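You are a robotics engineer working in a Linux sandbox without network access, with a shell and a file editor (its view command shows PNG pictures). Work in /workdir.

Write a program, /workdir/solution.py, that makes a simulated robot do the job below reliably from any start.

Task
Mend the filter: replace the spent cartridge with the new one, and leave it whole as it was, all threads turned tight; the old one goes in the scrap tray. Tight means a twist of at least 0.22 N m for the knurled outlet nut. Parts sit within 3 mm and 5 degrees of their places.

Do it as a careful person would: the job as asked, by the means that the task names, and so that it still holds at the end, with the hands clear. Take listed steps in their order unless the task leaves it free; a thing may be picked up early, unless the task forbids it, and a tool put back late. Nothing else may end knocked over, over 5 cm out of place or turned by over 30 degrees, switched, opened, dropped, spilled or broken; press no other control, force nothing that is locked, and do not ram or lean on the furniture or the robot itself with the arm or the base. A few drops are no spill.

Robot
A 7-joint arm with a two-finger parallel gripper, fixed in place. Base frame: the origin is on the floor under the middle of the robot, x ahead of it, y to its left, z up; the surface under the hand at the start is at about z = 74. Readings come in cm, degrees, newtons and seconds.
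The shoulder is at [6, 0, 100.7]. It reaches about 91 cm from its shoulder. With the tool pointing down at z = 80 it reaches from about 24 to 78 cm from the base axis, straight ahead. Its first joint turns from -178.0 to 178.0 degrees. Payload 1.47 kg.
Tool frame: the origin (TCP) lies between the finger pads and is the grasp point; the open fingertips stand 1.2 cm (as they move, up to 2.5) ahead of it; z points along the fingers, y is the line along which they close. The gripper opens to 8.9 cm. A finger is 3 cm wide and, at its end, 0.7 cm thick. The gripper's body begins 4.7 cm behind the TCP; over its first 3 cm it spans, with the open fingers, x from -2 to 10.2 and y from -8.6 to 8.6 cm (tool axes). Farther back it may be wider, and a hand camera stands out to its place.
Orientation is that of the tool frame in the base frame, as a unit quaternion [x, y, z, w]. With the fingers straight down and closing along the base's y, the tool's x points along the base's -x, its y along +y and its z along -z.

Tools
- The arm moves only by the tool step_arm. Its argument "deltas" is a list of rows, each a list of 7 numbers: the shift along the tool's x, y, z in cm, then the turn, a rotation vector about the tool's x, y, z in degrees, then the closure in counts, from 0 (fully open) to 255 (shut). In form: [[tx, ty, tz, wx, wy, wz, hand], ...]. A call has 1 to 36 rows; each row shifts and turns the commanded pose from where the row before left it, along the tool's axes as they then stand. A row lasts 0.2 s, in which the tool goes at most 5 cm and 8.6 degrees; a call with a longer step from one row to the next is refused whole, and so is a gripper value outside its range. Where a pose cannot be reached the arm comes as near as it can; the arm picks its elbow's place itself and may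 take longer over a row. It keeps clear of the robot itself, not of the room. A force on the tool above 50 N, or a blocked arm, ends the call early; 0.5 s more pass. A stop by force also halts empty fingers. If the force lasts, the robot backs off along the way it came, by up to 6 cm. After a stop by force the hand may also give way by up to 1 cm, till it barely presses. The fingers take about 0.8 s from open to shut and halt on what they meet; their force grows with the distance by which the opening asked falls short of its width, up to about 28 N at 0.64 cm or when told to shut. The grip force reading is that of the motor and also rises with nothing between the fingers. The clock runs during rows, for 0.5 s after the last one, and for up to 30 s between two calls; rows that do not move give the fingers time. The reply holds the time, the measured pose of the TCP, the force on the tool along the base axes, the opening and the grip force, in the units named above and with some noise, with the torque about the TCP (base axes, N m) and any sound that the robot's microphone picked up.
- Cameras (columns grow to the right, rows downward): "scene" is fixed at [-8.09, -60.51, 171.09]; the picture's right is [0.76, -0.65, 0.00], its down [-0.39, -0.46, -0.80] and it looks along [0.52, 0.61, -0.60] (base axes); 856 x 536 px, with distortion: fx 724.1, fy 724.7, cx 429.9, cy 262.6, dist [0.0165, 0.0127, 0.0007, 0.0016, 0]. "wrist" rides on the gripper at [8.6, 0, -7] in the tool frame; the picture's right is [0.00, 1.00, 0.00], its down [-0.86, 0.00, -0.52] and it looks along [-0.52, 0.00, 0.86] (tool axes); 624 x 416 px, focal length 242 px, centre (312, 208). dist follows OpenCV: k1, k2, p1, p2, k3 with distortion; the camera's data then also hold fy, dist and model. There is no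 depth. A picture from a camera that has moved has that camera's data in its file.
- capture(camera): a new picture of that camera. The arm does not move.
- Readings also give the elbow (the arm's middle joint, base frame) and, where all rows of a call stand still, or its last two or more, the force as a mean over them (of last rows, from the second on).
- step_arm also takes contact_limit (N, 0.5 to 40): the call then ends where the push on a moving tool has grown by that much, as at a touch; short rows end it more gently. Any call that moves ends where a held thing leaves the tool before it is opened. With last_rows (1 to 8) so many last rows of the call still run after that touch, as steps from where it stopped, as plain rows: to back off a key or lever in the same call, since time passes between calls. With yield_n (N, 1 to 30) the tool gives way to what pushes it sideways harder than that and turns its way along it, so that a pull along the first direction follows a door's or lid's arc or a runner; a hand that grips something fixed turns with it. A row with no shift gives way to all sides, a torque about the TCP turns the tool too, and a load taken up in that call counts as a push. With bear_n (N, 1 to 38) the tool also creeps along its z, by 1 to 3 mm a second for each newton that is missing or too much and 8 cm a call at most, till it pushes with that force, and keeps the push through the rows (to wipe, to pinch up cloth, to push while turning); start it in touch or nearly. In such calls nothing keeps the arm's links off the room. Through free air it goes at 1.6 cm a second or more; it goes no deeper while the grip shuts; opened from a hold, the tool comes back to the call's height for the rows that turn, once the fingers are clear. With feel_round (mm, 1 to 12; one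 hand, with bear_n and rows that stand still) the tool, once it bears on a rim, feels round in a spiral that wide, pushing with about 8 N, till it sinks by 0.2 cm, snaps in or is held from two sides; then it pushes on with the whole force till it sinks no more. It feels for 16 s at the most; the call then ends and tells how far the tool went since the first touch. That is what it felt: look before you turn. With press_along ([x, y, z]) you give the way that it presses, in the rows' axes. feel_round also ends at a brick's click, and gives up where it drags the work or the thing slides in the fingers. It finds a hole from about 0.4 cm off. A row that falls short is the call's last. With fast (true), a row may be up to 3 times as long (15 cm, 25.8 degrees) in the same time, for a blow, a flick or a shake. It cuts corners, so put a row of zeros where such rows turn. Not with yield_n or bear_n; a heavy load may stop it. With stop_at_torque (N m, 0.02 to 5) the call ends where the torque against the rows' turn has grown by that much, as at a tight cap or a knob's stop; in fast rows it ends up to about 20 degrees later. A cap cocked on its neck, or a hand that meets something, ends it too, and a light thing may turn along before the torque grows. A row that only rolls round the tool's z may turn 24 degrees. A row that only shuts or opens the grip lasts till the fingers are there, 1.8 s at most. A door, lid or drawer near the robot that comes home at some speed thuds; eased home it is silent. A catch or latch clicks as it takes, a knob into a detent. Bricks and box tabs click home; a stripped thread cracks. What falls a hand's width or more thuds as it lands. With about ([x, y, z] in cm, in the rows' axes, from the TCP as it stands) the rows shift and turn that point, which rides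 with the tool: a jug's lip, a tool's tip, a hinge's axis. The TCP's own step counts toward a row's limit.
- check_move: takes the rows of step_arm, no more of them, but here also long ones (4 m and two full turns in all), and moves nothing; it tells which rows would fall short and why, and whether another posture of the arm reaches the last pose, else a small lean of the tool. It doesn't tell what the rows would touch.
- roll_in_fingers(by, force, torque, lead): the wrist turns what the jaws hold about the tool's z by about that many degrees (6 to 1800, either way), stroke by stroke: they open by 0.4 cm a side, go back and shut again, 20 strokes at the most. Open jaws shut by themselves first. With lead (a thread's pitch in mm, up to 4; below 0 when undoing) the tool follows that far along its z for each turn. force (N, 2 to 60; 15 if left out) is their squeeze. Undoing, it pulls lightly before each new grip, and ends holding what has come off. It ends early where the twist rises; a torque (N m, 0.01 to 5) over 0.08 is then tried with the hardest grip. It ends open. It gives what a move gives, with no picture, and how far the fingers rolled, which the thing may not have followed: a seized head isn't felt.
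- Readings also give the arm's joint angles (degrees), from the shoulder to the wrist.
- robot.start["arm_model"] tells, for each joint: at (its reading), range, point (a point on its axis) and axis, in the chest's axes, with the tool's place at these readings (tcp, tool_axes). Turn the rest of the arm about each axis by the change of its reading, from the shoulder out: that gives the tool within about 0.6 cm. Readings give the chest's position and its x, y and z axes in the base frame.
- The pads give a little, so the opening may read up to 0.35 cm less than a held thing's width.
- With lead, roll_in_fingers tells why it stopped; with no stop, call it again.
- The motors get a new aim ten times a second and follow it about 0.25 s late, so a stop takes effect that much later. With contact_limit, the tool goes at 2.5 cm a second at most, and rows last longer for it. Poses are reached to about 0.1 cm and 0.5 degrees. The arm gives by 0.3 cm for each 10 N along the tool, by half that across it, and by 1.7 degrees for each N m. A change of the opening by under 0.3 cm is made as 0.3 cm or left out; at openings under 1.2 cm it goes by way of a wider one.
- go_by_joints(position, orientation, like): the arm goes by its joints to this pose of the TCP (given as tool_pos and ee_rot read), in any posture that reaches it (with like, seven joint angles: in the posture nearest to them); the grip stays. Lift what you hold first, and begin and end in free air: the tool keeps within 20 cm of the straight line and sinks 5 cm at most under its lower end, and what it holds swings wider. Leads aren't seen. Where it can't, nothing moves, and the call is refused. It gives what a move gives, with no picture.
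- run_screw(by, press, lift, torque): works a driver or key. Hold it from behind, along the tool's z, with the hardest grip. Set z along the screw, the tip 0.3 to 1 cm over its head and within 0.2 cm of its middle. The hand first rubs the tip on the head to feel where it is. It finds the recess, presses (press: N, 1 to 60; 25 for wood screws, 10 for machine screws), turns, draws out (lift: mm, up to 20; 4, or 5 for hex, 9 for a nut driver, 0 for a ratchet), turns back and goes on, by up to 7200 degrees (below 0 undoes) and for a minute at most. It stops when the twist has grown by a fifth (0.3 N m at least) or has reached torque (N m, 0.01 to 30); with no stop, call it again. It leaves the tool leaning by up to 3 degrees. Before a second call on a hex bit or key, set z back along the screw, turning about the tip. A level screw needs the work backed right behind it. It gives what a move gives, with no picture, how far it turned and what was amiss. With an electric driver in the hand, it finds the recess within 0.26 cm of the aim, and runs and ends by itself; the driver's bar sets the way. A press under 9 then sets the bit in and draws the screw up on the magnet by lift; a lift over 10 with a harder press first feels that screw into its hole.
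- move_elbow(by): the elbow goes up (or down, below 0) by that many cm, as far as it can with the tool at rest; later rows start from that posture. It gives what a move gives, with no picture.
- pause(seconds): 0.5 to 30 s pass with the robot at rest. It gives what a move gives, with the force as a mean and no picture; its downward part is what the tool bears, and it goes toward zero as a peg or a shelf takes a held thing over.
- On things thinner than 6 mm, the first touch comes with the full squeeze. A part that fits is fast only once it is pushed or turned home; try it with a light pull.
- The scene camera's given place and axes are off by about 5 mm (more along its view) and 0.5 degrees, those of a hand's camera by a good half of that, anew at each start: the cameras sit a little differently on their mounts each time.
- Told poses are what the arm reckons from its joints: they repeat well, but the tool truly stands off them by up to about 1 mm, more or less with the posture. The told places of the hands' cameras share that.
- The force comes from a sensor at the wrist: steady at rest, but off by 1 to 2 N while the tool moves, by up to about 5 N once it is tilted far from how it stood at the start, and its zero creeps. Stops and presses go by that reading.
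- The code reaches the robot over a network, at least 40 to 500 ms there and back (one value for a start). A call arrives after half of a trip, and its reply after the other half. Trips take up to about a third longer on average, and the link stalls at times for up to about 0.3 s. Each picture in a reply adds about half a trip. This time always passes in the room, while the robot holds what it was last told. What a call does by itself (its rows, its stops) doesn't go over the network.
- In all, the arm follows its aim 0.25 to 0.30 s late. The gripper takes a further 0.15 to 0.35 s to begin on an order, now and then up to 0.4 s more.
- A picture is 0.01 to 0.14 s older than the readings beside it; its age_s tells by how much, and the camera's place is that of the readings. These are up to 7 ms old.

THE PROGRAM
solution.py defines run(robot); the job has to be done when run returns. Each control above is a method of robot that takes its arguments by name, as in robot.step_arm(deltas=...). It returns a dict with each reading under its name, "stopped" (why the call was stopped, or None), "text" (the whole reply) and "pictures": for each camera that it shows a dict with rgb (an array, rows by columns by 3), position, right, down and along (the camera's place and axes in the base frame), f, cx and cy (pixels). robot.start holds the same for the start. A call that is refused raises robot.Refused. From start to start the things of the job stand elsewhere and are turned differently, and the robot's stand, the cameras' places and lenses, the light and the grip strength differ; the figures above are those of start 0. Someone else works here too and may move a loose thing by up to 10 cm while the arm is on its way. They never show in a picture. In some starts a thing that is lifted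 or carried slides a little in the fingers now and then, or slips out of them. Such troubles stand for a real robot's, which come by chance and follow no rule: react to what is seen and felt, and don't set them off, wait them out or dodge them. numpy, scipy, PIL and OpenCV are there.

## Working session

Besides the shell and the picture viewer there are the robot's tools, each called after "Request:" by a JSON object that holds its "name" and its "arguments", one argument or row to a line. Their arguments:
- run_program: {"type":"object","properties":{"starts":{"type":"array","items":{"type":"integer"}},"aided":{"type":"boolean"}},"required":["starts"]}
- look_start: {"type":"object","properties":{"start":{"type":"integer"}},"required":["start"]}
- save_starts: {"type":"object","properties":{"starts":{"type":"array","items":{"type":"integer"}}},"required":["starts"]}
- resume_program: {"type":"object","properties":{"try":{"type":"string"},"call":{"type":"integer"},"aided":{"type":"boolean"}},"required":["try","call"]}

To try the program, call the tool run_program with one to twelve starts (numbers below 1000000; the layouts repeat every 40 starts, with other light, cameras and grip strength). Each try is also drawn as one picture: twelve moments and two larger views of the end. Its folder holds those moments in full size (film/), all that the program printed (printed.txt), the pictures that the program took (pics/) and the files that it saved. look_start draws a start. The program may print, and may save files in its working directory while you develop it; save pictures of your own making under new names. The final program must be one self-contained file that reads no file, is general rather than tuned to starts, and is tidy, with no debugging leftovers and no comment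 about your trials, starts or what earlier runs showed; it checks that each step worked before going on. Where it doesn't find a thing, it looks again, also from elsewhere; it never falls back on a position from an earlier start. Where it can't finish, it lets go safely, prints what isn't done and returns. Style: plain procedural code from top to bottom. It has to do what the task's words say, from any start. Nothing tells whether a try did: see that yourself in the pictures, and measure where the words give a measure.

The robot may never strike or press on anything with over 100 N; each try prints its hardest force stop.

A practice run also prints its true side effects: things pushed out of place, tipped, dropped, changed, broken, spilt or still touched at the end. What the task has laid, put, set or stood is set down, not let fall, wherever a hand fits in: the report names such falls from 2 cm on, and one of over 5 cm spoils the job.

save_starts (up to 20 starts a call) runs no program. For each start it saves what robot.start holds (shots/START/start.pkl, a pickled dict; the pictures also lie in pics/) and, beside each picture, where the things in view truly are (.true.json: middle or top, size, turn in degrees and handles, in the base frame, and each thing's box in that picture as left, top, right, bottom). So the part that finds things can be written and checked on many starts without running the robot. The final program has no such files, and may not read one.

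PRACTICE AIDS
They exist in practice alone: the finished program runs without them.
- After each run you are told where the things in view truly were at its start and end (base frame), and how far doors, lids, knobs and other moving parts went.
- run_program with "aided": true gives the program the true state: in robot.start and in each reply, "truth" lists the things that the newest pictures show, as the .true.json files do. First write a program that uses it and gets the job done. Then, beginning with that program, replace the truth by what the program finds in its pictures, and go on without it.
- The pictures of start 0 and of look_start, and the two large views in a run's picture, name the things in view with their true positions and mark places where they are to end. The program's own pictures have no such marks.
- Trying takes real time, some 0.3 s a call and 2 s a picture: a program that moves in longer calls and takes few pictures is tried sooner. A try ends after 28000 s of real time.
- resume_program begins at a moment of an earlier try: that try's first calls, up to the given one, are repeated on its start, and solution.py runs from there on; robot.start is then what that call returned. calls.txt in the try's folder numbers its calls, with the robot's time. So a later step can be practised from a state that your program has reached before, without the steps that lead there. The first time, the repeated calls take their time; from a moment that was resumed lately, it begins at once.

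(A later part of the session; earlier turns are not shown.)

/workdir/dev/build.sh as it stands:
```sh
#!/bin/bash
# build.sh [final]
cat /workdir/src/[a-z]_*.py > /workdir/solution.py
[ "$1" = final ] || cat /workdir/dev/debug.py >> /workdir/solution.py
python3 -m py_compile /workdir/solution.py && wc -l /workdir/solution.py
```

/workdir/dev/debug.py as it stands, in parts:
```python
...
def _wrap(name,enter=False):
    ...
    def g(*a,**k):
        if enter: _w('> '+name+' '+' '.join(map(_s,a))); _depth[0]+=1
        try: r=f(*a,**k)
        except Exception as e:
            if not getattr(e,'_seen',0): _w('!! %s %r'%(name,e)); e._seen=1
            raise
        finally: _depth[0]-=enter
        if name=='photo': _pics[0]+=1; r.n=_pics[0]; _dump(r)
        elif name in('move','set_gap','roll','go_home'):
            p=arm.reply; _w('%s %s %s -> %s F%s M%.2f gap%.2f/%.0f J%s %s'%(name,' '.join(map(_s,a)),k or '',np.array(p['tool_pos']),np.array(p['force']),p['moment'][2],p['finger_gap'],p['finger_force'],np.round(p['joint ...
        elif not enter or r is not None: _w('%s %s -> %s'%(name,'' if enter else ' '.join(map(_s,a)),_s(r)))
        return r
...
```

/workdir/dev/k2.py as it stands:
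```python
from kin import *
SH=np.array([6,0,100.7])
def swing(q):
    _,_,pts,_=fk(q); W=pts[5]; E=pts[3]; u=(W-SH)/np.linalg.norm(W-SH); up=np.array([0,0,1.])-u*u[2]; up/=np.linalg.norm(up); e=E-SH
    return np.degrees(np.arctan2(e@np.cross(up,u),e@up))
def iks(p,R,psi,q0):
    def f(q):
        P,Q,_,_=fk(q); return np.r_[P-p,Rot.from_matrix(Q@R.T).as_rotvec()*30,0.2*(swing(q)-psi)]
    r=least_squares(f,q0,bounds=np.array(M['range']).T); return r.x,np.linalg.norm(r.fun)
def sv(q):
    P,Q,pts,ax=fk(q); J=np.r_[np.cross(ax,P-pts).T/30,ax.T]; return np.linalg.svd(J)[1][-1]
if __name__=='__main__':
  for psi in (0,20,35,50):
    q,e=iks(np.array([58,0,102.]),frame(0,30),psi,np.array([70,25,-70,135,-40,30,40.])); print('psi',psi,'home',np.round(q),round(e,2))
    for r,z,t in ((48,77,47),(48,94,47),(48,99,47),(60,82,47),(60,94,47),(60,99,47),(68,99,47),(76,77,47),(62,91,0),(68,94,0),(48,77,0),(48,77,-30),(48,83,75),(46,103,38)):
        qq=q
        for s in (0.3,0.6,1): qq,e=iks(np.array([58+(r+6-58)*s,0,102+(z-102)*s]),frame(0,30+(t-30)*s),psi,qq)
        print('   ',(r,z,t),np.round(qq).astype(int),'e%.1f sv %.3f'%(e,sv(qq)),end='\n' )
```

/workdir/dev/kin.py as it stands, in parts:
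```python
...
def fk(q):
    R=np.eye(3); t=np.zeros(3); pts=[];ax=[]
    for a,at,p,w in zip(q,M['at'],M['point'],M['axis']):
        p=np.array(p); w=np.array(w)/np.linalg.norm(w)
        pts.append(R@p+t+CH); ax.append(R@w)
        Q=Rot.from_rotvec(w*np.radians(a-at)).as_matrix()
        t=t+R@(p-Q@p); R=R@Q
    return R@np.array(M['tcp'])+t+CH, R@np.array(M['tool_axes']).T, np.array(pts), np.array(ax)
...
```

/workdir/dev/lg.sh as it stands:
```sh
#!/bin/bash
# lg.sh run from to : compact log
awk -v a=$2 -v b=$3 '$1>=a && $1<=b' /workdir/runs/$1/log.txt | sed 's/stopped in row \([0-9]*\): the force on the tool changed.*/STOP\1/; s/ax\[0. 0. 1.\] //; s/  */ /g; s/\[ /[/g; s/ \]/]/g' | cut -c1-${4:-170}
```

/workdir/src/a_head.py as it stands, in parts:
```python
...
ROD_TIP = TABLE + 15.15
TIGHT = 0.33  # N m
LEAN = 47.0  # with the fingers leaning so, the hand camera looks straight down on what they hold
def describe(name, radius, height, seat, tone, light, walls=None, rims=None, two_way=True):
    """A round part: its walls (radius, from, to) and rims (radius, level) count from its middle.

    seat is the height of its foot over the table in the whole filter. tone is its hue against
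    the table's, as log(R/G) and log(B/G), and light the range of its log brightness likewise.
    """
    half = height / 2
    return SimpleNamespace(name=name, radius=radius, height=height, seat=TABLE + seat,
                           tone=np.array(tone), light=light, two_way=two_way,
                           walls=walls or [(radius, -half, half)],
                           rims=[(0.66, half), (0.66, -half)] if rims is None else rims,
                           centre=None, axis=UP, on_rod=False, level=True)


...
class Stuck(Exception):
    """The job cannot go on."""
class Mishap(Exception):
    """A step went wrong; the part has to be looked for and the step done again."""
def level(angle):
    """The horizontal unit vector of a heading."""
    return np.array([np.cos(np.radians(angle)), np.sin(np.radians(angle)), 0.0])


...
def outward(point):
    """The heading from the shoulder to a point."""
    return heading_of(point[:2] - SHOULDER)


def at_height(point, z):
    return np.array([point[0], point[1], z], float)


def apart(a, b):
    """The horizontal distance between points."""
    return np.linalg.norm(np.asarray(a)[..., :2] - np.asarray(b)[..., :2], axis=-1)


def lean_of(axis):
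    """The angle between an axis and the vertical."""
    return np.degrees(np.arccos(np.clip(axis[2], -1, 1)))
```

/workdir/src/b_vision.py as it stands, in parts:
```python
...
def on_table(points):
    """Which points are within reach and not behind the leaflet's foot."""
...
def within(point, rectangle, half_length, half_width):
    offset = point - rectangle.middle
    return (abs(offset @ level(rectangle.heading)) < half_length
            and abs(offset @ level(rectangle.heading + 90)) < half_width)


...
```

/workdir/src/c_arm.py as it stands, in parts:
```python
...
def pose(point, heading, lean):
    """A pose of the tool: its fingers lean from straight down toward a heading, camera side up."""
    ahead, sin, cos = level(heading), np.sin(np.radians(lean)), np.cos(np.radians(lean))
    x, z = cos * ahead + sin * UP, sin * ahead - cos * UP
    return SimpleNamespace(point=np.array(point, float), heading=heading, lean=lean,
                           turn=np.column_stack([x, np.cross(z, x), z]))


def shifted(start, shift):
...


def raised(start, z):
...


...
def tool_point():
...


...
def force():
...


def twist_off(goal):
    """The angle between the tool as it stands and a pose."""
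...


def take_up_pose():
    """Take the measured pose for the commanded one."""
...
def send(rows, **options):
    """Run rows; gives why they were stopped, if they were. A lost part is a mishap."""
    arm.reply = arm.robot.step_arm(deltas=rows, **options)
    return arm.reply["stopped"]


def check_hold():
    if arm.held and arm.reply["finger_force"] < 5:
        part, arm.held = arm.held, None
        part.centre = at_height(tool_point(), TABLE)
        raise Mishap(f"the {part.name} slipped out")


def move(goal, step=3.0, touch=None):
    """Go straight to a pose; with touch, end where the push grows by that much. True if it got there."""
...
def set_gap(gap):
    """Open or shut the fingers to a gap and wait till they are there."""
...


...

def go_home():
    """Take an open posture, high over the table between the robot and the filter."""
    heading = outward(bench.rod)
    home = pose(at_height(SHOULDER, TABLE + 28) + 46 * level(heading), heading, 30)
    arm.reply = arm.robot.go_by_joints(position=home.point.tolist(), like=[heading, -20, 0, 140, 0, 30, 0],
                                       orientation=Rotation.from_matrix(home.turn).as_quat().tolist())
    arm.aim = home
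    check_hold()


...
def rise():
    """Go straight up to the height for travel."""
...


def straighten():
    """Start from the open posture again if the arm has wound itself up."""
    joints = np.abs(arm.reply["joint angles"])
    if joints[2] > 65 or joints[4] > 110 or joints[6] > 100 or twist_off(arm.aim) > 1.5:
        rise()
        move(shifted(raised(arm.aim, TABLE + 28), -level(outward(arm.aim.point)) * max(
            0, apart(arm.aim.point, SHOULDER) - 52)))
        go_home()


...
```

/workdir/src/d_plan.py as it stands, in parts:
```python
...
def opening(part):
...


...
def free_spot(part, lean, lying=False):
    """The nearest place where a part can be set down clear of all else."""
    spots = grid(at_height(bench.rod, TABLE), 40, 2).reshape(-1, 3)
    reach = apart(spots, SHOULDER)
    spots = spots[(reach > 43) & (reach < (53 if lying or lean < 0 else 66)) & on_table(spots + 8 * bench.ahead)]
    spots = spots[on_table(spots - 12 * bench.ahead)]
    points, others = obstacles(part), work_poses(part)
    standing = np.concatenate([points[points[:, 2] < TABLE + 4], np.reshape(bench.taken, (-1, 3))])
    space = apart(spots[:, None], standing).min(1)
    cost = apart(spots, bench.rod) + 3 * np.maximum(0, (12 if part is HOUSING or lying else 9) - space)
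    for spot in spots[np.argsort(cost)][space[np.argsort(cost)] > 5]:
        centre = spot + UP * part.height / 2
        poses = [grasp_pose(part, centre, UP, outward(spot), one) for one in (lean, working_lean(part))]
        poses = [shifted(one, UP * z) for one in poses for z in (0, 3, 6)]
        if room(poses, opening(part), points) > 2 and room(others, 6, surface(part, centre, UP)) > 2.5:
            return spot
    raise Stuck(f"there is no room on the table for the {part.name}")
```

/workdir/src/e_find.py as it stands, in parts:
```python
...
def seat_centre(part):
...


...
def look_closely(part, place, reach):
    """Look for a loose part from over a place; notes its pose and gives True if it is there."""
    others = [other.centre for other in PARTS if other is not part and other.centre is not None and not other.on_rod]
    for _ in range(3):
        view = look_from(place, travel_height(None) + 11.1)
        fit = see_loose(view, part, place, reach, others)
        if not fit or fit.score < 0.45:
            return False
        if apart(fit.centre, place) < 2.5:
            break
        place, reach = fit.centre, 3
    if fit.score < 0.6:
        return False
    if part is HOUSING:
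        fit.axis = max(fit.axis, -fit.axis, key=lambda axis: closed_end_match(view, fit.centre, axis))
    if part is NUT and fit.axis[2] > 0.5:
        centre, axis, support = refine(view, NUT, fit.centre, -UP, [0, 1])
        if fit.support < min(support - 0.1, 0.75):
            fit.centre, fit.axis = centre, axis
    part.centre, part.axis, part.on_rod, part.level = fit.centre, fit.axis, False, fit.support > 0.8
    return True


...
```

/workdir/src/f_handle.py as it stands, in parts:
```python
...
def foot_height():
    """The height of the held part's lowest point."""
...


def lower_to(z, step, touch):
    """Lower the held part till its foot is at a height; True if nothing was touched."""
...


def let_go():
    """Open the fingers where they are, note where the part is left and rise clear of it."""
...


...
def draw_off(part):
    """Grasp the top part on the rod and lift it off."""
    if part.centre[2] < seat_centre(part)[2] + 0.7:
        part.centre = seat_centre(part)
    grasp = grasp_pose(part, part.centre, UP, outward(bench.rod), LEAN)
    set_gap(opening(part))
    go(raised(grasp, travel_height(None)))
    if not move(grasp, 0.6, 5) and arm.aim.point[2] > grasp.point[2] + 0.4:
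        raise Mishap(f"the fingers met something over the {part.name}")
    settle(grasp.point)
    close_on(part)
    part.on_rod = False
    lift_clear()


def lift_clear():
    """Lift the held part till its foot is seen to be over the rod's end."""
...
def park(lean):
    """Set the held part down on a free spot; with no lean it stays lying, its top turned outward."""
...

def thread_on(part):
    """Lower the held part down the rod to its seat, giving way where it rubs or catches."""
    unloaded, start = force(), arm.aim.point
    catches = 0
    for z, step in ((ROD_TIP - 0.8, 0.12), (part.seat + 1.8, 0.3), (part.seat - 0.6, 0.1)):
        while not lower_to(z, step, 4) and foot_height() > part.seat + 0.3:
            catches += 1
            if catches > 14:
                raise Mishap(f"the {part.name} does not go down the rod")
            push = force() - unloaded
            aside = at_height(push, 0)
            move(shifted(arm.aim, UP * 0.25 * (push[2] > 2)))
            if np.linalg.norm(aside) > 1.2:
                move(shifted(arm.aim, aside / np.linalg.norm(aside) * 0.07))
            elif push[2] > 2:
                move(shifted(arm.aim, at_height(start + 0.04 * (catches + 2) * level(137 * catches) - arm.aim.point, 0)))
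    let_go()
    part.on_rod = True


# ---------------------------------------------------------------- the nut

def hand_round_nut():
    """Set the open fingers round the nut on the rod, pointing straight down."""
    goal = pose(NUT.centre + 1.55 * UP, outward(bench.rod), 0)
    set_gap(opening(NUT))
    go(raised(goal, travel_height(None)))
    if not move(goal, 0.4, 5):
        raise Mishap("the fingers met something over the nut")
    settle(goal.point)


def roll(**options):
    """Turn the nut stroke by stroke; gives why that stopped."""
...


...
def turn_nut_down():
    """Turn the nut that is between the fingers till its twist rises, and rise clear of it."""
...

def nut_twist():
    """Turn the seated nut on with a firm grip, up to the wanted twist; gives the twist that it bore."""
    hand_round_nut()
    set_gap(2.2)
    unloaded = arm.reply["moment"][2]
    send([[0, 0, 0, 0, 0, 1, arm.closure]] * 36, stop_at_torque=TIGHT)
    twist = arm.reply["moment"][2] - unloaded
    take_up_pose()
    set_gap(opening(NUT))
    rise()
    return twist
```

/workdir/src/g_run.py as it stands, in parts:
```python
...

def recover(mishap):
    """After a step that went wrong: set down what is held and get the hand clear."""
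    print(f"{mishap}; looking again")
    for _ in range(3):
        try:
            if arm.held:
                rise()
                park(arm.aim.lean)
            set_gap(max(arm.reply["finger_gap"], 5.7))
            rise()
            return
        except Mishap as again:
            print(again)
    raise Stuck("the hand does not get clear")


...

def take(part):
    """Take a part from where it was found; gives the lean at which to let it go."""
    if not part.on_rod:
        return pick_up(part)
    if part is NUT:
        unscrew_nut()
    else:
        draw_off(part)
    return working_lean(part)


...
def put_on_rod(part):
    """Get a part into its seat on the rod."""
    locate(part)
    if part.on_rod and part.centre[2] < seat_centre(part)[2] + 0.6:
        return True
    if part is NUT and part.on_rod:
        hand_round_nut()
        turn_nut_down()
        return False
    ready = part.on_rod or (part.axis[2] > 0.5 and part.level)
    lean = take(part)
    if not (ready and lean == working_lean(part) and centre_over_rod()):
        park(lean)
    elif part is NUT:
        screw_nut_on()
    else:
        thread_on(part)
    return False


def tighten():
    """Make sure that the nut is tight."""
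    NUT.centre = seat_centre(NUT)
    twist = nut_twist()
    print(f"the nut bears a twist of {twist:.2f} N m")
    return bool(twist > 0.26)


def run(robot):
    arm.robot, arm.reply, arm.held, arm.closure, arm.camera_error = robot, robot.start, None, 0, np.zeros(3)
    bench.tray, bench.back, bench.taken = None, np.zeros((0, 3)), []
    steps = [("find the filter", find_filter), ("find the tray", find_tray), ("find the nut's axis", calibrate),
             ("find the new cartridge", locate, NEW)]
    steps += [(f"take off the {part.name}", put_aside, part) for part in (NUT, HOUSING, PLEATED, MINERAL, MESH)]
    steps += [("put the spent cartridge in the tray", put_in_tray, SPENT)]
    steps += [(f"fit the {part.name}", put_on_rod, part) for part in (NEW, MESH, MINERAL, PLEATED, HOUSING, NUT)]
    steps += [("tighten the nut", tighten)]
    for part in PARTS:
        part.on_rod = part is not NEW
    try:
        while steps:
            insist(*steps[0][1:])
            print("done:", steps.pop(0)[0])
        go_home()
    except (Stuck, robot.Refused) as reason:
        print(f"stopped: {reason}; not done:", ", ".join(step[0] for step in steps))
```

```bash
cd /workdir && python3 - <<'E'
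import re
def sub(f,a,b,n=1):
    s=open(f).read(); assert s.count(a)>=1,(f,a); 
    if n==1: assert s.count(a)==1,(f,a,s.count(a))
    open(f,'w').write(s.replace(a,b))
A,B,C,D,E_,F,G=[f'src/{x}.py' for x in 'a_head b_vision c_arm d_plan e_find f_handle g_run'.split()]
sub(A,'on_rod=False, level=True)','on_rod=False, flat=True)')
sub(A,'''def lean_of(axis):
    """The angle between an axis and the vertical."""
    return np.degrees(np.arccos(np.clip(axis[2], -1, 1)))


''','')
sub(A,'TIGHT = 0.33  # N m','TIGHT = 0.33  # N m, with a margin over what the job asks')
sub(C,'''"""Run rows; gives why they were stopped, if they were. A lost part is a mishap."""''','''"""Run rows; gives why they were stopped, if they were."""''')
sub(C,'''def check_hold():
''','''def check_hold():
    """A part that has left the fingers is a mishap."""
''')
sub(C,'''def go_home():
    """Take an open posture, high over the table between the robot and the filter."""
    heading = outward(bench.rod)
    home = pose(at_height(SHOULDER, TABLE + 28) + 46 * level(heading), heading, 30)
    arm.reply = arm.robot.go_by_joints(position=home.point.tolist(), like=[heading, -20, 0, 140, 0, 30, 0],
                                       orientation=Rotation.from_matrix(home.turn).as_quat().tolist())
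''','''def go_home():
    """Go high over the table, short of the filter; the elbow swung out keeps the joints' axes apart."""
    heading = outward(bench.rod)
    home = pose(at_height(SHOULDER, TABLE + 28) + 48 * level(heading), heading, 30)
    side = 1 if heading < 5 else -1
    posture = [heading + 105 * side, 47, -118 * side, 134, 62 * side, 54, -43 * side]
    arm.reply = arm.robot.go_by_joints(position=home.point.tolist(), like=posture,
                                       orientation=Rotation.from_matrix(home.turn).as_quat().tolist())
''')
sub(C,'''    """Start from the open posture again if the arm has wound itself up."""
    joints = np.abs(arm.reply["joint angles"])
    if joints[2] > 65 or joints[4] > 110 or joints[6] > 100 or twist_off(arm.aim) > 1.5:
        rise()
        move(shifted(raised(arm.aim, TABLE + 28), -level(outward(arm.aim.point)) * max(
            0, apart(arm.aim.point, SHOULDER) - 52)))
        go_home()
''','''    """Start from the home posture again if the elbow has wandered or the arm has wound itself up."""
    joints = np.abs(arm.reply["joint angles"])
    elbow_out = abs((arm.reply["elbow"] - at_height(SHOULDER, 0)) @ level(outward(tool_point()) + 90))
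    if elbow_out < 9 or joints[1] > 80 or joints[::2].max() > 155 or twist_off(arm.aim) > 1.5:
        withdraw()
''')
sub(C,'''def straighten():''','''def withdraw():
    """Rise, draw back from the filter and go home."""
    rise()
    back = level(outward(arm.aim.point)) * max(0, apart(arm.aim.point, SHOULDER) - 50)
    move(shifted(raised(arm.aim, TABLE + 26), -back), 2.0)
    go_home()


def straighten():''')
sub(E_,'''    part.centre, part.axis, part.on_rod, part.level = fit.centre, fit.axis, False, fit.support > 0.8
''','''    part.centre, part.axis, part.on_rod = fit.centre, fit.axis, False
    part.flat = fit.support > 0.8 or bare_table(fit.centre)
''')
sub(G,'part.level)','part.flat)')
sub(B,'''    return (abs(offset @ level(rectangle.heading)) < half_length
            and abs(offset @ level(rectangle.heading + 90)) < half_width)
''','''    return ((np.abs(offset @ level(rectangle.heading)) < half_length)
            & (np.abs(offset @ level(rectangle.heading + 90)) < half_width))


def bare_table(points):
    """Which points are well clear of the base plate and the tray."""
    return (apart(points, bench.rod) > 10.5) & ~within(points, bench.tray, 9.5, 8.0)
''')
sub(D,'spots = spots[on_table(spots - 12 * bench.ahead)]','spots = spots[on_table(spots - 12 * bench.ahead) & bare_table(spots)]')
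s=open(F).read()
i=s.index('def thread_on(part):'); j=s.index('# ---------------------------------------------------------------- the nut')
s=s[:i]+'''def give_way(unloaded, count):
    """After a catch: press lightly, then rise and step the way that the push points, or else try round."""
    move(shifted(arm.aim, -0.1 * UP))
    push = at_height(force() - unloaded, 0)
    if np.linalg.norm(push) > 1.5:
        aside = 0.08 * push / np.linalg.norm(push)
    else:
        aside = (0.08 + 0.025 * count) * level(137 * count)
    move(shifted(arm.aim, 0.35 * UP))
    move(shifted(arm.aim, aside))


def thread_on(part):
    """Lower the held part down the rod to its seat, giving way where it rubs or catches."""
    unloaded, catches = force(), 0
    for z, step, touch in ((ROD_TIP - 0.8, 0.12, 4), (part.seat + 1.3, 0.25, 8), (part.seat - 0.9, 0.1, 6)):
        while not lower_to(z, step, touch) and foot_height() > part.seat + 0.75:
            catches += 1
            if catches > 12:
                raise Mishap(f"the {part.name} does not go down the rod")
            give_way(unloaded, catches)
    let_go()
    part.on_rod = True


'''+s[j:]
s=s.replace('''    hand_round_nut()
    for _ in range(6):
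        if "come off" in roll(by=-1800, force=20, torque=0.8, lead=-1.5):
            break''','''    hand_round_nut()
    for by, squeeze in [(-120, 40)] + [(-1800, 20)] * 5:
        if "come off" in roll(by=by, force=squeeze, torque=1.0, lead=-1.5):
            break''')
s=s.replace('''    lift_clear()
    move(shifted(raised(arm.aim, TABLE + 23), -12 * bench.ahead), 2.0)
    go_home()
''','''    lift_clear()
    withdraw()
''')
s=s.replace('''    set_gap(opening(NUT))
    rise()
    move(shifted(raised(arm.aim, TABLE + 23), -12 * bench.ahead))
    go_home()
''','''    set_gap(opening(NUT))
    withdraw()
''')
i=s.index('def nut_twist():')
s=s[:i]+'''def nut_twist():
    """Turn the seated nut on in small steps with a firm grip; gives the greatest twist that it bore."""
    hand_round_nut()
    unloaded, twist = arm.reply["moment"][2], 0.0
    set_gap(2.2)
    for _ in range(30):
        move(pose(arm.aim.point, arm.aim.heading - 0.6, 0))
        twist = max(twist, arm.reply["moment"][2] - unloaded)
        if twist > TIGHT:
            break
    set_gap(opening(NUT))
    rise()
    return twist


'''
open(F,'w').write(s)
s=open(G).read()
i=s.index('def recover(mishap):'); j=s.index('def take(part):')
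s=s[:i]+'''def free_hand():
    """Set down what is held and get the hand clear."""
    for _ in range(3):
        try:
            if arm.held:
                rise()
                park(arm.aim.lean)
            set_gap(max(arm.reply["finger_gap"], 5.7))
            rise()
            return
        except Mishap as mishap:
            print(mishap)
    raise Stuck("the hand does not get clear")


def insist(step, *arguments):
    """Repeat a step till it reports that its work is done."""
    for _ in range(14):
        try:
            if step(*arguments) is not False:
                return
        except Mishap as mishap:
            print(f"{mishap}; looking again")
            free_hand()
    raise Stuck("a step keeps going wrong")


'''+s[j:]
i=s.index('def tighten():')
s=s[:i]+'''def tighten():
    """Make sure that the nut is tight."""
    NUT.centre = seat_centre(NUT)
    twist = nut_twist()
    print(f"the nut bears a twist of {twist:.2f} N m")
    if twist < TIGHT - 0.05:
        hand_round_nut()
        turn_nut_down()
        return False
    return True


def give_up():
    """Lower what is held onto whatever is under it, let it go and take the hand up."""
    try:
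        if arm.held:
            lower_to(TABLE - 1.0, 0.3, 4)
            let_go()
    except Mishap as mishap:
        print(mishap)
    set_gap(8.9)
    rise()


def run(robot):
    arm.robot, arm.reply, arm.held, arm.closure, arm.camera_error = robot, robot.start, None, 0, np.zeros(3)
    arm.aim = pose(tool_point(), 0, 0)
    take_up_pose()
    bench.tray, bench.back, bench.taken = None, np.zeros((0, 3)), []
    for part in PARTS:
        part.centre, part.axis, part.on_rod = None, UP, part is not NEW
    steps = [("find the filter", find_filter), ("find the tray", find_tray), ("find the nut's axis", calibrate),
             ("find the new cartridge", locate, NEW)]
    steps += [(f"take off the {part.name}", put_aside, part) for part in (NUT, HOUSING, PLEATED, MINERAL, MESH)]
    steps += [("put the spent cartridge in the tray", put_in_tray, SPENT)]
    steps += [(f"fit the {part.name}", put_on_rod, part) for part in (NEW, MESH, MINERAL, PLEATED, HOUSING, NUT)]
    steps += [("tighten the nut", tighten), ("check the tray", put_in_tray, SPENT), ("take the hand away", withdraw)]
    try:
        while steps:
            insist(*steps[0][1:])
            steps.pop(0)
        print("the filter is mended")
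    except (Stuck, robot.Refused) as reason:
        print(f"stopped: {reason}; not done:", ", ".join(step[0] for step in steps))
        give_up()
'''
open(G,'w').write(s)
sub('dev/debug.py',' recover ',' free_hand ')
sub('dev/debug.py',"J%s %s'%","J%s E%.0f %s'%")
sub('dev/debug.py',"np.round(p['joint angles']).astype(int),","np.round(p['joint angles']).astype(int),(p['elbow']-at_height(SHOULDER,0))@level(outward(tool_point())+90),")
E
dev/build.sh
```

```text
1297 /workdir/solution.py
```

Request:
{"name": "run_program", "arguments": {
  "starts": [34,11,6,27,20,30]
}}

```text
start 34: the program ran to its end; ended at 276 s after 43 calls; force stops 0; side effects: none; picture: runs/015_start34/film.png
truly, at the start (base frame, cm): new cartridge middle [67.5, 17.6, 75.8], turned 2.0 degrees; mesh ring middle [71.0, 4.0, 82.8], turned -90.0 degrees; mineral ring middle [71.0, 4.0, 84.6], turned -90.0 degrees; pleated ring middle [71.0, 4.0, 86.5], turned -90.0 degrees; filter housing middle [71.0, 4.0, 83.0], turned -90.0 degrees; knurled outlet nut middle [71.0, 4.0, 89.3], turned -90.0 degrees; spent cartridge middle [71.0, 4.0, 80.4], turned -90.0 degrees; scrap tray top [62.0, -24.9, 74.4], turned -70.0 degrees
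truly, at the end (base frame, cm): new cartridge middle [67.5, 17.6, 75.8], turned 2.0 degrees; mesh ring middle [71.0, 4.0, 82.8], turned -90.0 degrees; mineral ring middle [71.0, 4.0, 84.6], turned -90.0 degrees; pleated ring middle [71.0, 4.0, 86.5], turned -90.0 degrees; filter housing middle [71.0, 4.0, 83.0], turned -90.0 degrees; knurled outlet nut middle [55.9, 3.0, 75.1], turned 78.0 degrees; spent cartridge middle [71.0, 4.0, 80.4], turned -90.0 degrees; scrap tray top [62.0, -24.9, 74.4], turned -70.0 degrees; scrap tray middle [62.0, -24.9, 75.5], turned -70.0 degrees; shower filter leaflet middle [98.0, -2.7, 87.3], turned -83.0 degrees
stopped: it found no way there; nothing moved; not done: take off the outlet nut, take off the housing, take off the pleated ring, take off the mineral ring, take off the mesh ring, put the spent cartridge in the tray, fit the new cartridge, fit the mesh ring, fit the mineral ring, fit the pleated ring, fit the housing, fit the outlet nut, tighten the nut, check the tray, take the hand away

start 11: the program ran to its end; ended at 281 s after 46 calls; force stops 0; side effects: none; picture: runs/015_start11/film.png
truly, at the start (base frame, cm): new cartridge middle [62.1, -24.1, 75.8], turned -170.0 degrees; mesh ring middle [63.6, -36.8, 82.8], turned -135.0 degrees; mineral ring middle [63.6, -36.8, 84.6], turned -135.0 degrees; pleated ring middle [63.6, -36.8, 86.5], turned -135.0 degrees; filter housing middle [63.6, -36.8, 83.0], turned -135.0 degrees; knurled outlet nut middle [63.6, -36.8, 89.3], turned -135.0 degrees; spent cartridge middle [63.6, -36.8, 80.4], turned -135.0 degrees; scrap tray top [46.9, -49.7, 74.4], turned -123.0 degrees
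truly, at the end (base frame, cm): new cartridge middle [62.1, -24.1, 75.8], turned -170.0 degrees; mesh ring middle [63.6, -36.8, 82.8], turned -135.0 degrees; mineral ring middle [63.6, -36.8, 84.6], turned -135.0 degrees; pleated ring middle [63.6, -36.8, 86.5], turned -135.0 degrees; filter housing middle [63.6, -36.8, 83.0], turned -135.0 degrees; knurled outlet nut middle [48.0, -26.9, 75.1], turned 17.0 degrees; spent cartridge middle [63.6, -36.8, 80.4], turned -135.0 degrees; scrap tray top [46.9, -49.7, 74.4], turned -123.0 degrees; scrap tray middle [46.9, -49.7, 75.5], turned -123.0 degrees
stopped: it found no way there; nothing moved; not done: take off the outlet nut, take off the housing, take off the pleated ring, take off the mineral ring, take off the mesh ring, put the spent cartridge in the tray, fit the new cartridge, fit the mesh ring, fit the mineral ring, fit the pleated ring, fit the housing, fit the outlet nut, tighten the nut, check the tray, take the hand away

start 6: the program ran to its end; ended at 1204 s after 409 calls; force stops 0; side effects: none; picture: runs/015_start6/film.png
truly, at the start (base frame, cm): new cartridge middle [65.0, 33.6, 75.8], turned -135.0 degrees; mesh ring middle [66.0, 19.0, 82.8], turned -90.0 degrees; mineral ring middle [66.0, 19.0, 84.6], turned -90.0 degrees; pleated ring middle [66.0, 19.0, 86.5], turned -90.0 degrees; filter housing middle [66.0, 19.0, 83.0], turned -90.0 degrees; knurled outlet nut middle [66.0, 19.0, 89.3], turned -90.0 degrees; spent cartridge middle [66.0, 19.0, 80.4], turned -90.0 degrees; scrap tray top [62.7, -11.4, 74.4], turned -99.0 degrees
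truly, at the end (base frame, cm): new cartridge middle [66.0, 19.0, 80.4], turned -147.0 degrees; mesh ring middle [65.9, 19.0, 82.8], turned -87.0 degrees; mineral ring middle [66.0, 19.0, 84.6], turned -87.0 degrees; pleated ring middle [66.1, 19.0, 86.5], turned -89.0 degrees; filter housing middle [66.0, 19.1, 83.0], turned -89.0 degrees; knurled outlet nut middle [66.0, 19.0, 89.2], turned -103.0 degrees; spent cartridge middle [62.9, -11.4, 76.2], turned -118.0 degrees; scrap tray top [62.7, -11.4, 74.4], turned -99.0 degrees; scrap tray middle [62.7, -11.4, 75.5], turned -99.0 degrees
the mineral ring slipped out; looking again
the nut bears a twist of 0.41 N m
the filter is mended

start 27: the program ran to its end; ended at 959 s after 345 calls; force stops 0; side effects: none; picture: runs/015_start27/film.png
truly, at the start (base frame, cm): new cartridge middle [54.5, 14.8, 75.8], turned 116.0 degrees; mesh ring middle [66.0, -1.0, 82.8], turned -90.0 degrees; mineral ring middle [66.0, -1.0, 84.6], turned -90.0 degrees; pleated ring middle [66.0, -1.0, 86.5], turned -90.0 degrees; filter housing middle [66.0, -1.0, 83.0], turned -90.0 degrees; knurled outlet nut middle [66.0, -1.0, 89.3], turned -90.0 degrees; spent cartridge middle [66.0, -1.0, 80.4], turned -90.0 degrees; scrap tray top [61.8, -29.4, 74.4], turned -117.0 degrees
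truly, at the end (base frame, cm): new cartridge middle [66.1, -1.0, 80.4], turned 99.0 degrees; mesh ring middle [66.0, -1.0, 82.8], turned -87.0 degrees; mineral ring middle [66.0, -1.0, 84.6], turned -64.0 degrees; pleated ring middle [66.1, -1.0, 86.5], turned -89.0 degrees; filter housing middle [66.0, -0.9, 83.0], turned -86.0 degrees; knurled outlet nut middle [66.0, -1.0, 89.3], turned 81.0 degrees; spent cartridge middle [62.0, -29.5, 76.2], turned -116.0 degrees; scrap tray top [61.8, -29.4, 74.4], turned -117.0 degrees; shower filter leaflet middle [88.7, -4.4, 87.3], turned -96.0 degrees; scrap tray middle [61.8, -29.4, 75.5], turned -117.0 degrees
the mineral ring slipped out; looking again
the nut bears a twist of 0.39 N m
the filter is mended

start 20: the program ran to its end; ended at 276 s after 47 calls; force stops 0; side effects: none; picture: runs/015_start20/film.png
truly, at the start (base frame, cm): new cartridge middle [24.5, -64.7, 75.8], turned -26.0 degrees; mesh ring middle [14.0, -61.0, 82.8], turned 180.0 degrees; mineral ring middle [14.0, -61.0, 84.6], turned 180.0 degrees; pleated ring middle [14.0, -61.0, 86.5], turned 180.0 degrees; filter housing middle [14.0, -61.0, 83.0], turned -180.0 degrees; knurled outlet nut middle [14.0, -61.0, 89.3], turned -180.0 degrees; spent cartridge middle [14.0, -61.0, 80.4], turned -180.0 degrees; scrap tray top [-0.5, -66.6, 74.4], turned -170.0 degrees
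truly, at the end (base frame, cm): new cartridge middle [24.5, -64.7, 75.8], turned -26.0 degrees; mesh ring middle [14.0, -61.0, 82.8], turned 180.0 degrees; mineral ring middle [14.0, -61.0, 84.6], turned 180.0 degrees; pleated ring middle [14.0, -61.0, 86.5], turned 180.0 degrees; filter housing middle [14.0, -61.0, 83.0], turned -180.0 degrees; knurled outlet nut middle [12.5, -49.6, 75.1], turned -24.0 degrees; spent cartridge middle [14.0, -61.0, 80.4], turned -180.0 degrees; scrap tray top [-0.5, -66.6, 74.4], turned -170.0 degrees; scrap tray middle [-0.5, -66.6, 75.5], turned -170.0 degrees; shower filter leaflet middle [11.3, -86.9, 87.3], turned 179.0 degrees
stopped: it found no way there; nothing moved; not done: take off the outlet nut, take off the housing, take off the pleated ring, take off the mineral ring, take off the mesh ring, put the spent cartridge in the tray, fit the new cartridge, fit the mesh ring, fit the mineral ring, fit the pleated ring, fit the housing, fit the outlet nut, tighten the nut, check the tray, take the hand away

start 30: the program ran to its end; ended at 779 s after 324 calls; force stops 0; side effects: none; picture: runs/015_start30/film.png
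truly, at the start (base frame, cm): new cartridge middle [76.7, -1.4, 75.8], turned 102.0 degrees; mesh ring middle [66.0, -1.0, 82.8], turned -90.0 degrees; mineral ring middle [66.0, -1.0, 84.6], turned -90.0 degrees; pleated ring middle [66.0, -1.0, 86.5], turned -90.0 degrees; filter housing middle [66.0, -1.0, 83.0], turned -90.0 degrees; knurled outlet nut middle [66.0, -1.0, 89.3], turned -90.0 degrees; spent cartridge middle [66.0, -1.0, 80.4], turned -90.0 degrees; scrap tray top [67.0, -26.0, 74.4], turned -67.0 degrees
truly, at the end (base frame, cm): new cartridge middle [76.7, -1.4, 75.8], turned 102.0 degrees; mesh ring middle [52.0, 17.1, 74.6], turned -69.0 degrees; mineral ring middle [66.0, 21.0, 75.1], turned -70.0 degrees; pleated ring middle [54.0, 5.0, 74.8], turned -83.0 degrees; filter housing middle [48.1, -9.0, 79.1], turned -101.0 degrees; knurled outlet nut middle [62.2, 11.0, 75.1], turned -78.0 degrees; spent cartridge middle [67.3, -26.2, 76.2], turned -112.0 degrees; scrap tray top [67.0, -26.0, 74.4], turned -67.0 degrees; shower filter leaflet middle [92.3, -4.3, 87.3], turned -92.0 degrees; scrap tray middle [67.0, -26.0, 75.5], turned -67.0 degrees
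the arm cannot take the pose; looking again
the arm cannot take the pose; looking again
the arm cannot take the pose; looking again
the arm cannot take the pose; looking again
the arm cannot take the pose; looking again
the arm cannot take the pose; looking again
the arm cannot take the pose; looking again
the arm cannot take the pose; looking again
the arm cannot take the pose; looking again
the arm cannot take the pose; looking again
the arm cannot take the pose; looking again
the arm cannot take the pose; looking again
the arm cannot take the pose; looking again
the arm cannot take the pose; looking again
stopped: a step keeps going wrong; not done: fit the new cartridge, fit the mesh ring, fit the mineral ring, fit the pleated ring, fit the housing, fit the outlet nut, tighten the nut, check the tray, take the hand away
```

```bash
cd /workdir
dev/lg.sh 015_start34 0 300 200 | tail -42; echo; dev/lg.sh 015_start11 200 300 200| tail -22
```

```text
 13.4 move pose[70.92 4.24 94.15] h4 l0 3.00 -> [70.89 4.18 94.16] F[-0.1 -0.2 -0.1] M0.00 gap8.87/0 J[38 56 -67 64 50 87 -22] E10 
 16.8 move pose[70.92 4.24 94.15] h94 l0 3.00 -> [70.93 4.22 94.1] F[0. -0.1 -0.2] M0.01 gap8.87/0 J[34 51 -56 64 41 83 -109] E9 
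 16.8 see_upright view4 outlet nut [70.92 4.24 89.25] 1.20 -> fit[70.73 4.04 89.25] s0.67 sup0.67 hue0.88
 20.4 move pose[70.92 4.24 94.15] h4 l0 3.00 -> [70.91 4.18 94.09] F[-0.2 -0.2 -0.2] M0.00 gap8.87/0 J[38 56 -67 64 50 87 -22] E10 
 23.6 move pose[70.92 4.24 94.15] h-86 l0 3.00 -> [70.92 4.23 94.18] F[0.2 -0.3 0.] M0.01 gap8.87/0 J[40 61 -77 63 58 92 66] E11 
 23.6 see_upright view5 outlet nut [70.92 4.24 89.25] 1.20 -> fit[71.07 4.03 89.25] s0.73 sup0.73 hue0.96
 23.6 > locate new cartridge
 25.4 set_gap 8.90 -> [70.92 4.24 94.18] F[0.1 -0.2 0.] M0.01 gap8.87/0 J[40 61 -77 63 58 92 66] E11 
 26.8 set_gap 8.90 -> [70.92 4.24 94.17] F[0. -0.2 0.1] M0.00 gap8.87/0 J[40 61 -77 63 58 92 66] E11 
 31.2 move pose[54.46 3.01 103.19] h4 l38 3.00 -> [54.44 2.96 103.09] F[0.2 -0.1 0.3] M0.00 gap8.87/0 J[117 44 -121 138 66 42 -46] E19 
 31.2 see_loose view6 new cartridge [62.91 3.54 89.15] 48 () -> fit[67.49 17.63 75.8] s0.78 sup0.78 hue0.97
 31.2 > look_closely new cartridge [67.49 17.63 75.8] 3
 34.5 move pose[66.78 17.43 94.19] h16 l47 3.00 -> [66.8 17.44 94.09] F[0. -0.2 0.2] M0.02 gap8.87/0 J[83 38 -70 116 98 23 -70] E16 
 34.5 see_loose view7 new cartridge [67.49 17.63 75.8] 3 () -> fit[67.38 17.62 75.8] s0.92 sup0.92 hue0.97
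 34.5 look_closely -> True
 34.5 > put_aside outlet nut
 34.5 > locate outlet nut
 36.7 set_gap 8.90 -> [66.75 17.44 94.09] F[0. -0.3 0.2] M0.02 gap8.87/0 J[83 38 -70 116 98 23 -70] E16 
 38.3 move pose[70.15 3.99 94.19] h4 l47 3.00 -> [70.15 4.04 94.13] F[-0.2 -0.2 0.2] M0.01 gap8.87/0 J[69 41 -71 114 98 26 -69] E17 
 38.3 see_upright view8 outlet nut [70.9 4.03 89.45] 0.40 0.60 -> fit[70.89 3.99 89.24] s0.85 sup0.85 hue0.94
 38.3 > unscrew_nut 
 40.6 set_gap 5.00 -> [70.14 3.98 94.16] F[-0.1 -0.5 0.3] M0.04 gap4.99/0 J[69 41 -71 114 98 25 -69] E17 
 42.7 move pose[70.9 4.03 94.15] h4 l0 3.00 -> [70.9 4.01 94.19] F[-0.3 -0.2 0.3] M0.01 gap4.99/0 J[37 56 -67 64 50 88 -22] E10 
 45.1 move pose[70.9 4.03 90.79] h4 l0 0.40 5 -> [70.9 4.03 90.78] F[0.1 -0.1 0.1] M0.00 gap4.99/0 J[39 57 -66 68 50 83 -23] E11 
 55.8 roll {'by': -120, 'force': 40, 'torque': 1.0, 'lead': -1.5} -> [71.08 3.97 90.84] F[0. 0. 0.2] M0.01 gap5.16/0 J[29 47 -42 69 30 75 -135] E7 
 119.0 roll {'by': -1800, 'force': 20, 'torque': 1.0, 'lead': -1.5} -> [71.09 3.95 91.23] F[-0.1 -0.2 0.7] M0.00 gap5.16/0 J[-2 40 9 70 -5 71 -148] E-2 
 183.3 roll {'by': -1800, 'force': 20, 'torque': 1.0, 'lead': -1.5} -> [71.03 4.01 91.57] F[-0.1 -0.1 0.3] M0.01 gap5.13/0 J[-11 42 23 68 -16 73 -153] E-4 
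 243.8 roll {'by': -1800, 'force': 20, 'torque': 1.0, 'lead': -1.5} -> [71.07 3.96 92.51] F[-0.1 0.1 0.] M0.01 gap3.45/28 J[-14 42 28 68 -19 74 -161] E-4 it has come off its thread and is still held
 245.3 set_gap 2.90 -> [71.07 3.95 92.5] F[-0.2 0. 0.2] M0.01 gap3.45/18 J[-14 42 28 68 -19 74 -161] E-4 
 245.3 > lift_clear 
 246.3 move pose[71.07 3.96 93.4] h174 l-0 0.50 12 -> [71.1 4.02 93.41] F[-0.3 0.1 -0.1] M0.00 gap3.45/17 J[-14 42 28 67 -19 75 -161] E-4 
 246.3 see_upright view9 outlet nut [70.92 4.04 91.62] 0.60 -> fit[71.16 4.04 91.62] s0.61 sup0.61 hue0.66
 246.3 see_upright view9 outlet nut [70.92 4.04 91.62] 0.60 0.50 -> fit[70.92 4.08 91.89] s0.69 sup0.69 hue0.70
 246.3 see_held -> (view9, 0.24)
 247.7 move pose[71.07 3.96 93.55] h174 l-0 1.50 -> [71.07 3.98 93.5] F[-0.5 -0.3 -0.1] M0.01 gap3.45/17 J[-14 42 28 67 -19 76 -161] E-4 
 250.1 move pose[55.91 3.04 100.] h174 l-0 2.00 -> [55.9 2.94 99.97] F[0. -0.1 0.5] M0.01 gap3.45/17 J[-28 5 32 106 -3 69 -168] E-1 
 250.1 !! go_home Refused('it found no way there; nothing moved')
 267.9 move pose[55.91 3.04 75.97] h174 l-0 0.30 4 -> [56. 3.01 76.84] F[0.1 0.3 1.] M0.01 gap3.45/17 J[-22 26 25 121 -19 36 -157] E-5 STOP7
 269.8 set_gap 5.00 -> [56. 3. 76.84] F[-0.1 0.1 0.6] M0.00 gap5.05/0 J[-22 26 25 121 -19 36 -157] E-5 
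 271.2 move pose[55.91 3.04 80.85] h174 l-0 1.00 -> [56.02 2.99 80.83] F[-0.3 0. 0.3] M0.01 gap5.05/0 J[-24 21 28 121 -15 41 -160] E-5 
 273.5 set_gap 8.90 -> [56.02 2.98 80.81] F[-0.2 0.2 0.4] M-0.01 gap8.84/0 J[-24 21 28 121 -15 41 -160] E-5 
 275.9 move pose[55.91 3.04 93.55] h174 l-0 1.50 -> [56.02 2.9 93.55] F[0. 0.2 0.4] M0.00 gap8.84/0 J[-27 9 32 113 -5 59 -167] E-2 

 248.9 roll {'by': -1800, 'force': 20, 'torque': 1.0, 'lead': -1.5} -> [63.61 -36.99 92.52] F[-0.1 0. -0.9] M0.00 gap3.20/28 J[-40 51 16 50 -13 80 -157] E-2 it has come off its thread and is still hel
 250.3 set_gap 2.90 -> [63.61 -37. 92.51] F[0. -0.1 -0.9] M0.00 gap3.20/17 J[-40 51 16 50 -13 80 -157] E-2 
 250.3 > lift_clear 
 251.3 move pose[63.61 -36.99 93.4] h129 l-0 0.50 12 -> [63.62 -36.89 93.45] F[0. 0. -0.9] M0.00 gap3.20/17 J[-40 51 16 49 -13 82 -157] E-2 
 251.3 see_upright view9 outlet nut [63.55 -36.8 91.66] 0.60 -> fit[63.76 -36.69 91.66] s0.64 sup0.64 hue0.70
 251.3 see_upright view9 outlet nut [63.55 -36.8 91.66] 0.60 0.50 -> fit[63.72 -36.65 91.71] s0.64 sup0.64 hue0.70
 251.3 see_held -> (view9, 0.24)
 252.6 move pose[63.61 -36.99 93.55] h129 l-0 1.50 -> [63.6 -36.9 93.48] F[0. -0.1 -0.6] M0.00 gap3.20/18 J[-40 51 16 49 -13 82 -157] E-2 
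 255.2 move pose[48.07 -27.01 100.] h129 l-0 2.00 -> [47.99 -26.97 99.95] F[-0.2 -0.4 -1.] M0.01 gap3.20/17 J[-52 5 20 106 -2 69 -161] E-1 
 255.2 !! go_home Refused('it found no way there; nothing moved')
 272.9 move pose[48.07 -27.01 75.99] h129 l-0 0.30 4 -> [48.06 -27.05 77.19] F[-0.2 0. 0.3] M0.00 gap3.20/17 J[-48 24 15 122 -11 35 -155] E-3 STOP7
 275.0 set_gap 5.00 -> [48.06 -27.04 77.19] F[-0.2 0.1 -0.1] M0.00 gap5.03/0 J[-48 24 15 122 -11 35 -155] E-3 
 276.4 move pose[48.07 -27.01 81.18] h129 l-0 1.00 -> [48.05 -27. 81.21] F[-0.1 -0.1 -0.4] M0.00 gap5.03/0 J[-49 19 17 121 -8 41 -156] E-3 
 278.5 set_gap 8.90 -> [48.05 -26.99 81.18] F[0.1 0. -0.5] M0.00 gap8.89/0 J[-49 19 17 121 -8 41 -156] E-3 
 280.9 move pose[48.07 -27.01 93.55] h129 l-0 1.50 -> [48.01 -26.95 93.54] F[0.3 0.1 -0.6] M0.00 gap8.89/0 J[-50 8 18 114 -3 59 -160] E-1 
```

```bash
cd /workdir && grep -n "cannot take" runs/015_start30/log.txt | head -2; n=$(grep -n "cannot take" runs/015_start30/log.txt | head -1 | cut -d: -f1); sed -n "$((n-22)),$((n+3))p" runs/015_start30/log.txt | sed 's/  */ /g' | cut -c1-200
```

```text
286:  531.5   !! pick_up Mishap('the arm cannot take the pose')
306:  551.7   !! pick_up Mishap('the arm cannot take the pose')
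 513.9 see_tray view34 [66.08 -1.03 89.15] -> {'middle': '[ 67.43 -26.26 74.4 ]', 'heading': '113.20'}
 513.9 > locate spent cartridge
 516.1 set_gap 8.90 -> [ 54.67 -20.93 95.87] F[-0.3 0. 0.2] M0.01 gap8.87/0 J[ 77 29 -96 136 98 18 -75] E14 
 516.1 > look_closely spent cartridge [ 67.32 -26.25 76.21] 12
 518.5 move pose[ 66.63 -25.96 93.59] h-23 l47 3.00 -> [ 66.5 -25.97 93.62] F[-0.3 -0.4 0.8] M0.05 gap8.87/0 J[ 39 44 -69 111 99 27 -67] E17 
 518.5 see_loose view35 spent cartridge [ 67.32 -26.25 76.21] 12 ([62.42 10.93 75.15], [48.24 -9.07 79.1 ], [54.17 4.86 74.85], [66.18 20.97 75.1 ]) -> fit[ 67.4 -26.37 76.2 ] ax[0. 0. 1.] s0.94 sup0.
 518.5 look_closely -> True
 518.5 put_in_tray -> True
 518.5 > put_on_rod new cartridge
 518.5 > locate new cartridge
 520.8 set_gap 8.90 -> [ 66.51 -25.97 93.6 ] F[-0.3 -0.2 0.7] M0.02 gap8.87/0 J[ 39 44 -69 111 99 27 -67] E17 
 520.8 > look_closely new cartridge [76.93 -1.51 75.8 ] 12
 524.0 move pose[76.19 -1.5 93.59] h-1 l47 3.00 -> [76.09 -1.59 93.63] F[-0.4 -0.2 0.3] M0.02 gap8.87/0 J[ 52 47 -62 101 93 26 -61] E16 
 524.0 see_loose view36 new cartridge [76.93 -1.51 75.8 ] 12 ([62.42 10.93 75.15], [48.24 -9.07 79.1 ], [54.17 4.86 74.85], [66.18 20.97 75.1 ]) -> fit[76.9 -1.49 75.8 ] ax[0. 0. 1.] s0.92 sup0.92 hue
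 524.0 look_closely -> True
 524.0 > pick_up new cartridge
 524.0 reachable (pose[76.9 -1.49 93.55] h-1 l0, pose[76.9 -1.49 77.2 ] h-1 l0) -> True
 524.0 plan_grasp new cartridge -> plan pose[76.9 -1.49 77.2 ] h-1 l0 path1 gap5.7 final0
 527.5 set_gap 5.68 -> [76.09 -1.57 93.62] F[-0.5 -0.3 0.4] M0.03 gap5.68/0 J[ 52 47 -62 101 93 26 -61] E16 
 529.5 move pose[76.9 -1.49 93.55] h-1 l0 3.00 -> [76.74 -1.53 93.55] F[-0.3 0.7 0.7] M0.00 gap5.68/0 J[ 9 69 -57 23 52 96 -9] E1 
 530.5 move pose[76.9 -1.49 93.55] h-1 l0 3.00 -> [76.65 -1.55 93.52] F[ 0. -0.1 0.3] M0.01 gap5.68/0 J[ 9 68 -57 24 52 96 -9] E1 
 531.5 move pose[76.9 -1.49 93.55] h-1 l0 3.00 -> [76.64 -1.57 93.51] F[-0.2 -0.2 0.1] M0.00 gap5.68/0 J[ 9 68 -57 24 52 96 -10] E1 
 531.5 !! pick_up Mishap('the arm cannot take the pose')
 531.5 > free_hand 
 532.9 set_gap 5.70 -> [76.64 -1.57 93.51] F[-0.2 -0.2 0.1] M0.00 gap5.68/0 J[ 9 68 -57 24 52 96 -10] E1 
 534.6 move pose[76.64 -1.57 93.55] h-1 l1 1.50 -> [76.68 -1.5 93.51] F[ 0.3 -0.2 -0.1] M0.01 gap5.68/0 J[ 9 69 -57 23 52 96 -9] E1 
```

```bash
cd /workdir && for s in 34 11 20 6 27 30; do echo == $s; grep -B1 "go_home" runs/015_start$s/log.txt | grep -o "J\[[^]]*\] E[-0-9]*\|Refused" | tr -s ' ' | tr '\n' ';'; echo; done; cd dev; python3 - <<'E'
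from k2 import *
def path(a,b):
    a,b=np.array(a,float),np.array(b,float); P=np.array([fk(a+(b-a)*s)[0] for s in np.linspace(0,1,21)])
    L=P[0]+(P[-1]-P[0])*np.linspace(0,1,21)[:,None]
    print(np.round(P[0]),np.round(P[-1]),'sink %.1f dev %.1f'%(min(P[0,2],P[-1,2])-P[:,2].min(),np.linalg.norm(P-L,axis=1).max()))
path([-28,5,32,106,-3,69,-168],[109,47,-118,134,62,54,-43])
path([-28,5,32,106,-3,69,-168],[-101,47,118,134,-62,54,43])
path([-52,5,20,106,-2,69,-161],[73,47,-118,134,62,54,-43])
path([4,-20,0,140,0,30,0],[109,47,-118,134,62,54,-43])
path([-78.9, -47.2, 42.8, 108.6, 31.5, 107.1, 143.5],[109,47,-118,134,62,54,-43])
path([-101,47,118,134,-62,54,43],[109,47,-118,134,62,54,-43])
E
```

```text
== 34
J[ 108 48 -118 134 62 54 -43] E20;J[ -28 5 32 106 -3 69 -168] E-1;Refused;
== 11
J[ 73 47 -118 134 62 54 -43] E20;J[ 38 49 -99 103 48 88 56] E19;J[ 73 47 -118 134 61 54 -43] E20;J[ -52 5 20 106 -2 69 -161] E-1;Refused;
== 20
J[ 26 47 -119 134 61 53 -42] E20;J[ -80 5 -3 106 0 70 -160] E0;Refused;
== 6
J[-88 47 118 134 -62 54 43] E-20;J[ -22 6 41 107 -4 69 -168] E-2;J[-88 47 118 134 -62 54 42] E-20;J[ -22 -16 4 132 -162 -18 160] E1;J[-88 48 118 134 -62 54 43] E-21;J[-102 32 116 142 -83 19 62] E-14;J[-88 48 118 134 -62 54 43] E-20;J[ 10 5 8 106 -1 69 8] E-0;J[-88 47 119 134 -62 54 43] E-20;J[-120 46 112 142 -92 33 64] E-20;J[-88 47 118 134 -62 54 43] E-20;
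== 27
J[ 105 47 -118 134 62 54 -43] E20;J[ 55 -19 -46 144 -67 5 53] E-7;J[ 104 48 -118 134 62 54 -43] E20;J[ -52 8 53 106 -6 70 -175] E-3;J[ 104 47 -118 134 62 54 -43] E20;J[ 108 23 -129 145 74 10 -57] E9;J[ 104 48 -118 134 62 54 -43] E20;J[ 22 5 -24 106 2 69 121] E1;J[ 104 48 -118 134 62 54 -43] E20;J[ 86 38 -114 142 88 26 -64] E17;J[ 104 48 -118 134 62 54 -43] E21;
== 30
J[ 101 48 -118 134 62 54 -43] E20;J[-18 5 17 106 -1 69 91] E-1;J[ 104 48 -118 134 62 54 -43] E20;J[ -24 4 24 107 -2 68 -159] E-1;J[ 104 48 -118 134 62 54 -43] E21;J[ 115 20 -131 144 68 6 -53] E7;J[ 104 48 -118 134 62 53 -43] E20;J[ 74 34 -92 106 35 77 -26] E14;J[ 104 47 -118 134 62 54 -43] E20;J[ 74 41 -96 105 42 81 -30] E17;J[ 104 48 -118 134 62 53 -43] E21;J[ 74 38 -95 106 39 79 -28] E16;J[ 104 48 -118 134 63 54 -44] E21;J[ 74 38 -95 106 39 79 -28] E16;J[ 104 47 -118 134 62 54 -43] E20;J[ 74 36 -94 106 38 78 -27] E15;J[ 104 48 -118 134 62 54 -43] E20;J[ 75 40 -96 106 41 79 -29] E16;J[ 104 47 -118 134 62 54 -43] E20;J[ 74 41 -96 105 42 81 -30] E17;J[ 104 48 -118 134 62 54 -43] E20;J[ 74 42 -97 106 43 81 -30] E17;J[ 104 48 -118 134 62 54 -43] E20;J[ 74 38 -95 106 39 78 -28] E16;J[ 104 48 -118 134 63 54 -43] E21;J[ 73 42 -96 105 42 81 -30] E17;J[ 104 48 -118 134 62 54 -43] E20;J[ 74 37 -94 106 38 78 -28] E15;J[ 104 48 -118 134 62 54 -43] E21;J[ 28 3 -30 108 2 67 -2] E1;J[ 104 48 -118 134 62 54 -43] E20;J[ 75 29 -90 106 31 74 -23] E13;J[ 104 48 -118 134 62 54 -43] E20;
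[ 56.   2. 100.] [ 54.   3. 102.] sink 21.1 dev 22.6
[ 56.   2. 100.] [ 54.   3. 102.] sink 12.3 dev 13.1
[ 48. -27. 100.] [ 47. -25. 102.] sink 19.3 dev 20.8
[ 53.   3. 102.] [ 54.   3. 102.] sink 20.9 dev 22.3
[ 39.  -0. 115.] [ 54.   3. 102.] sink 15.1 dev 18.6
[ 54.   3. 102.] [ 54.   3. 102.] sink 39.4 dev 50.5
```

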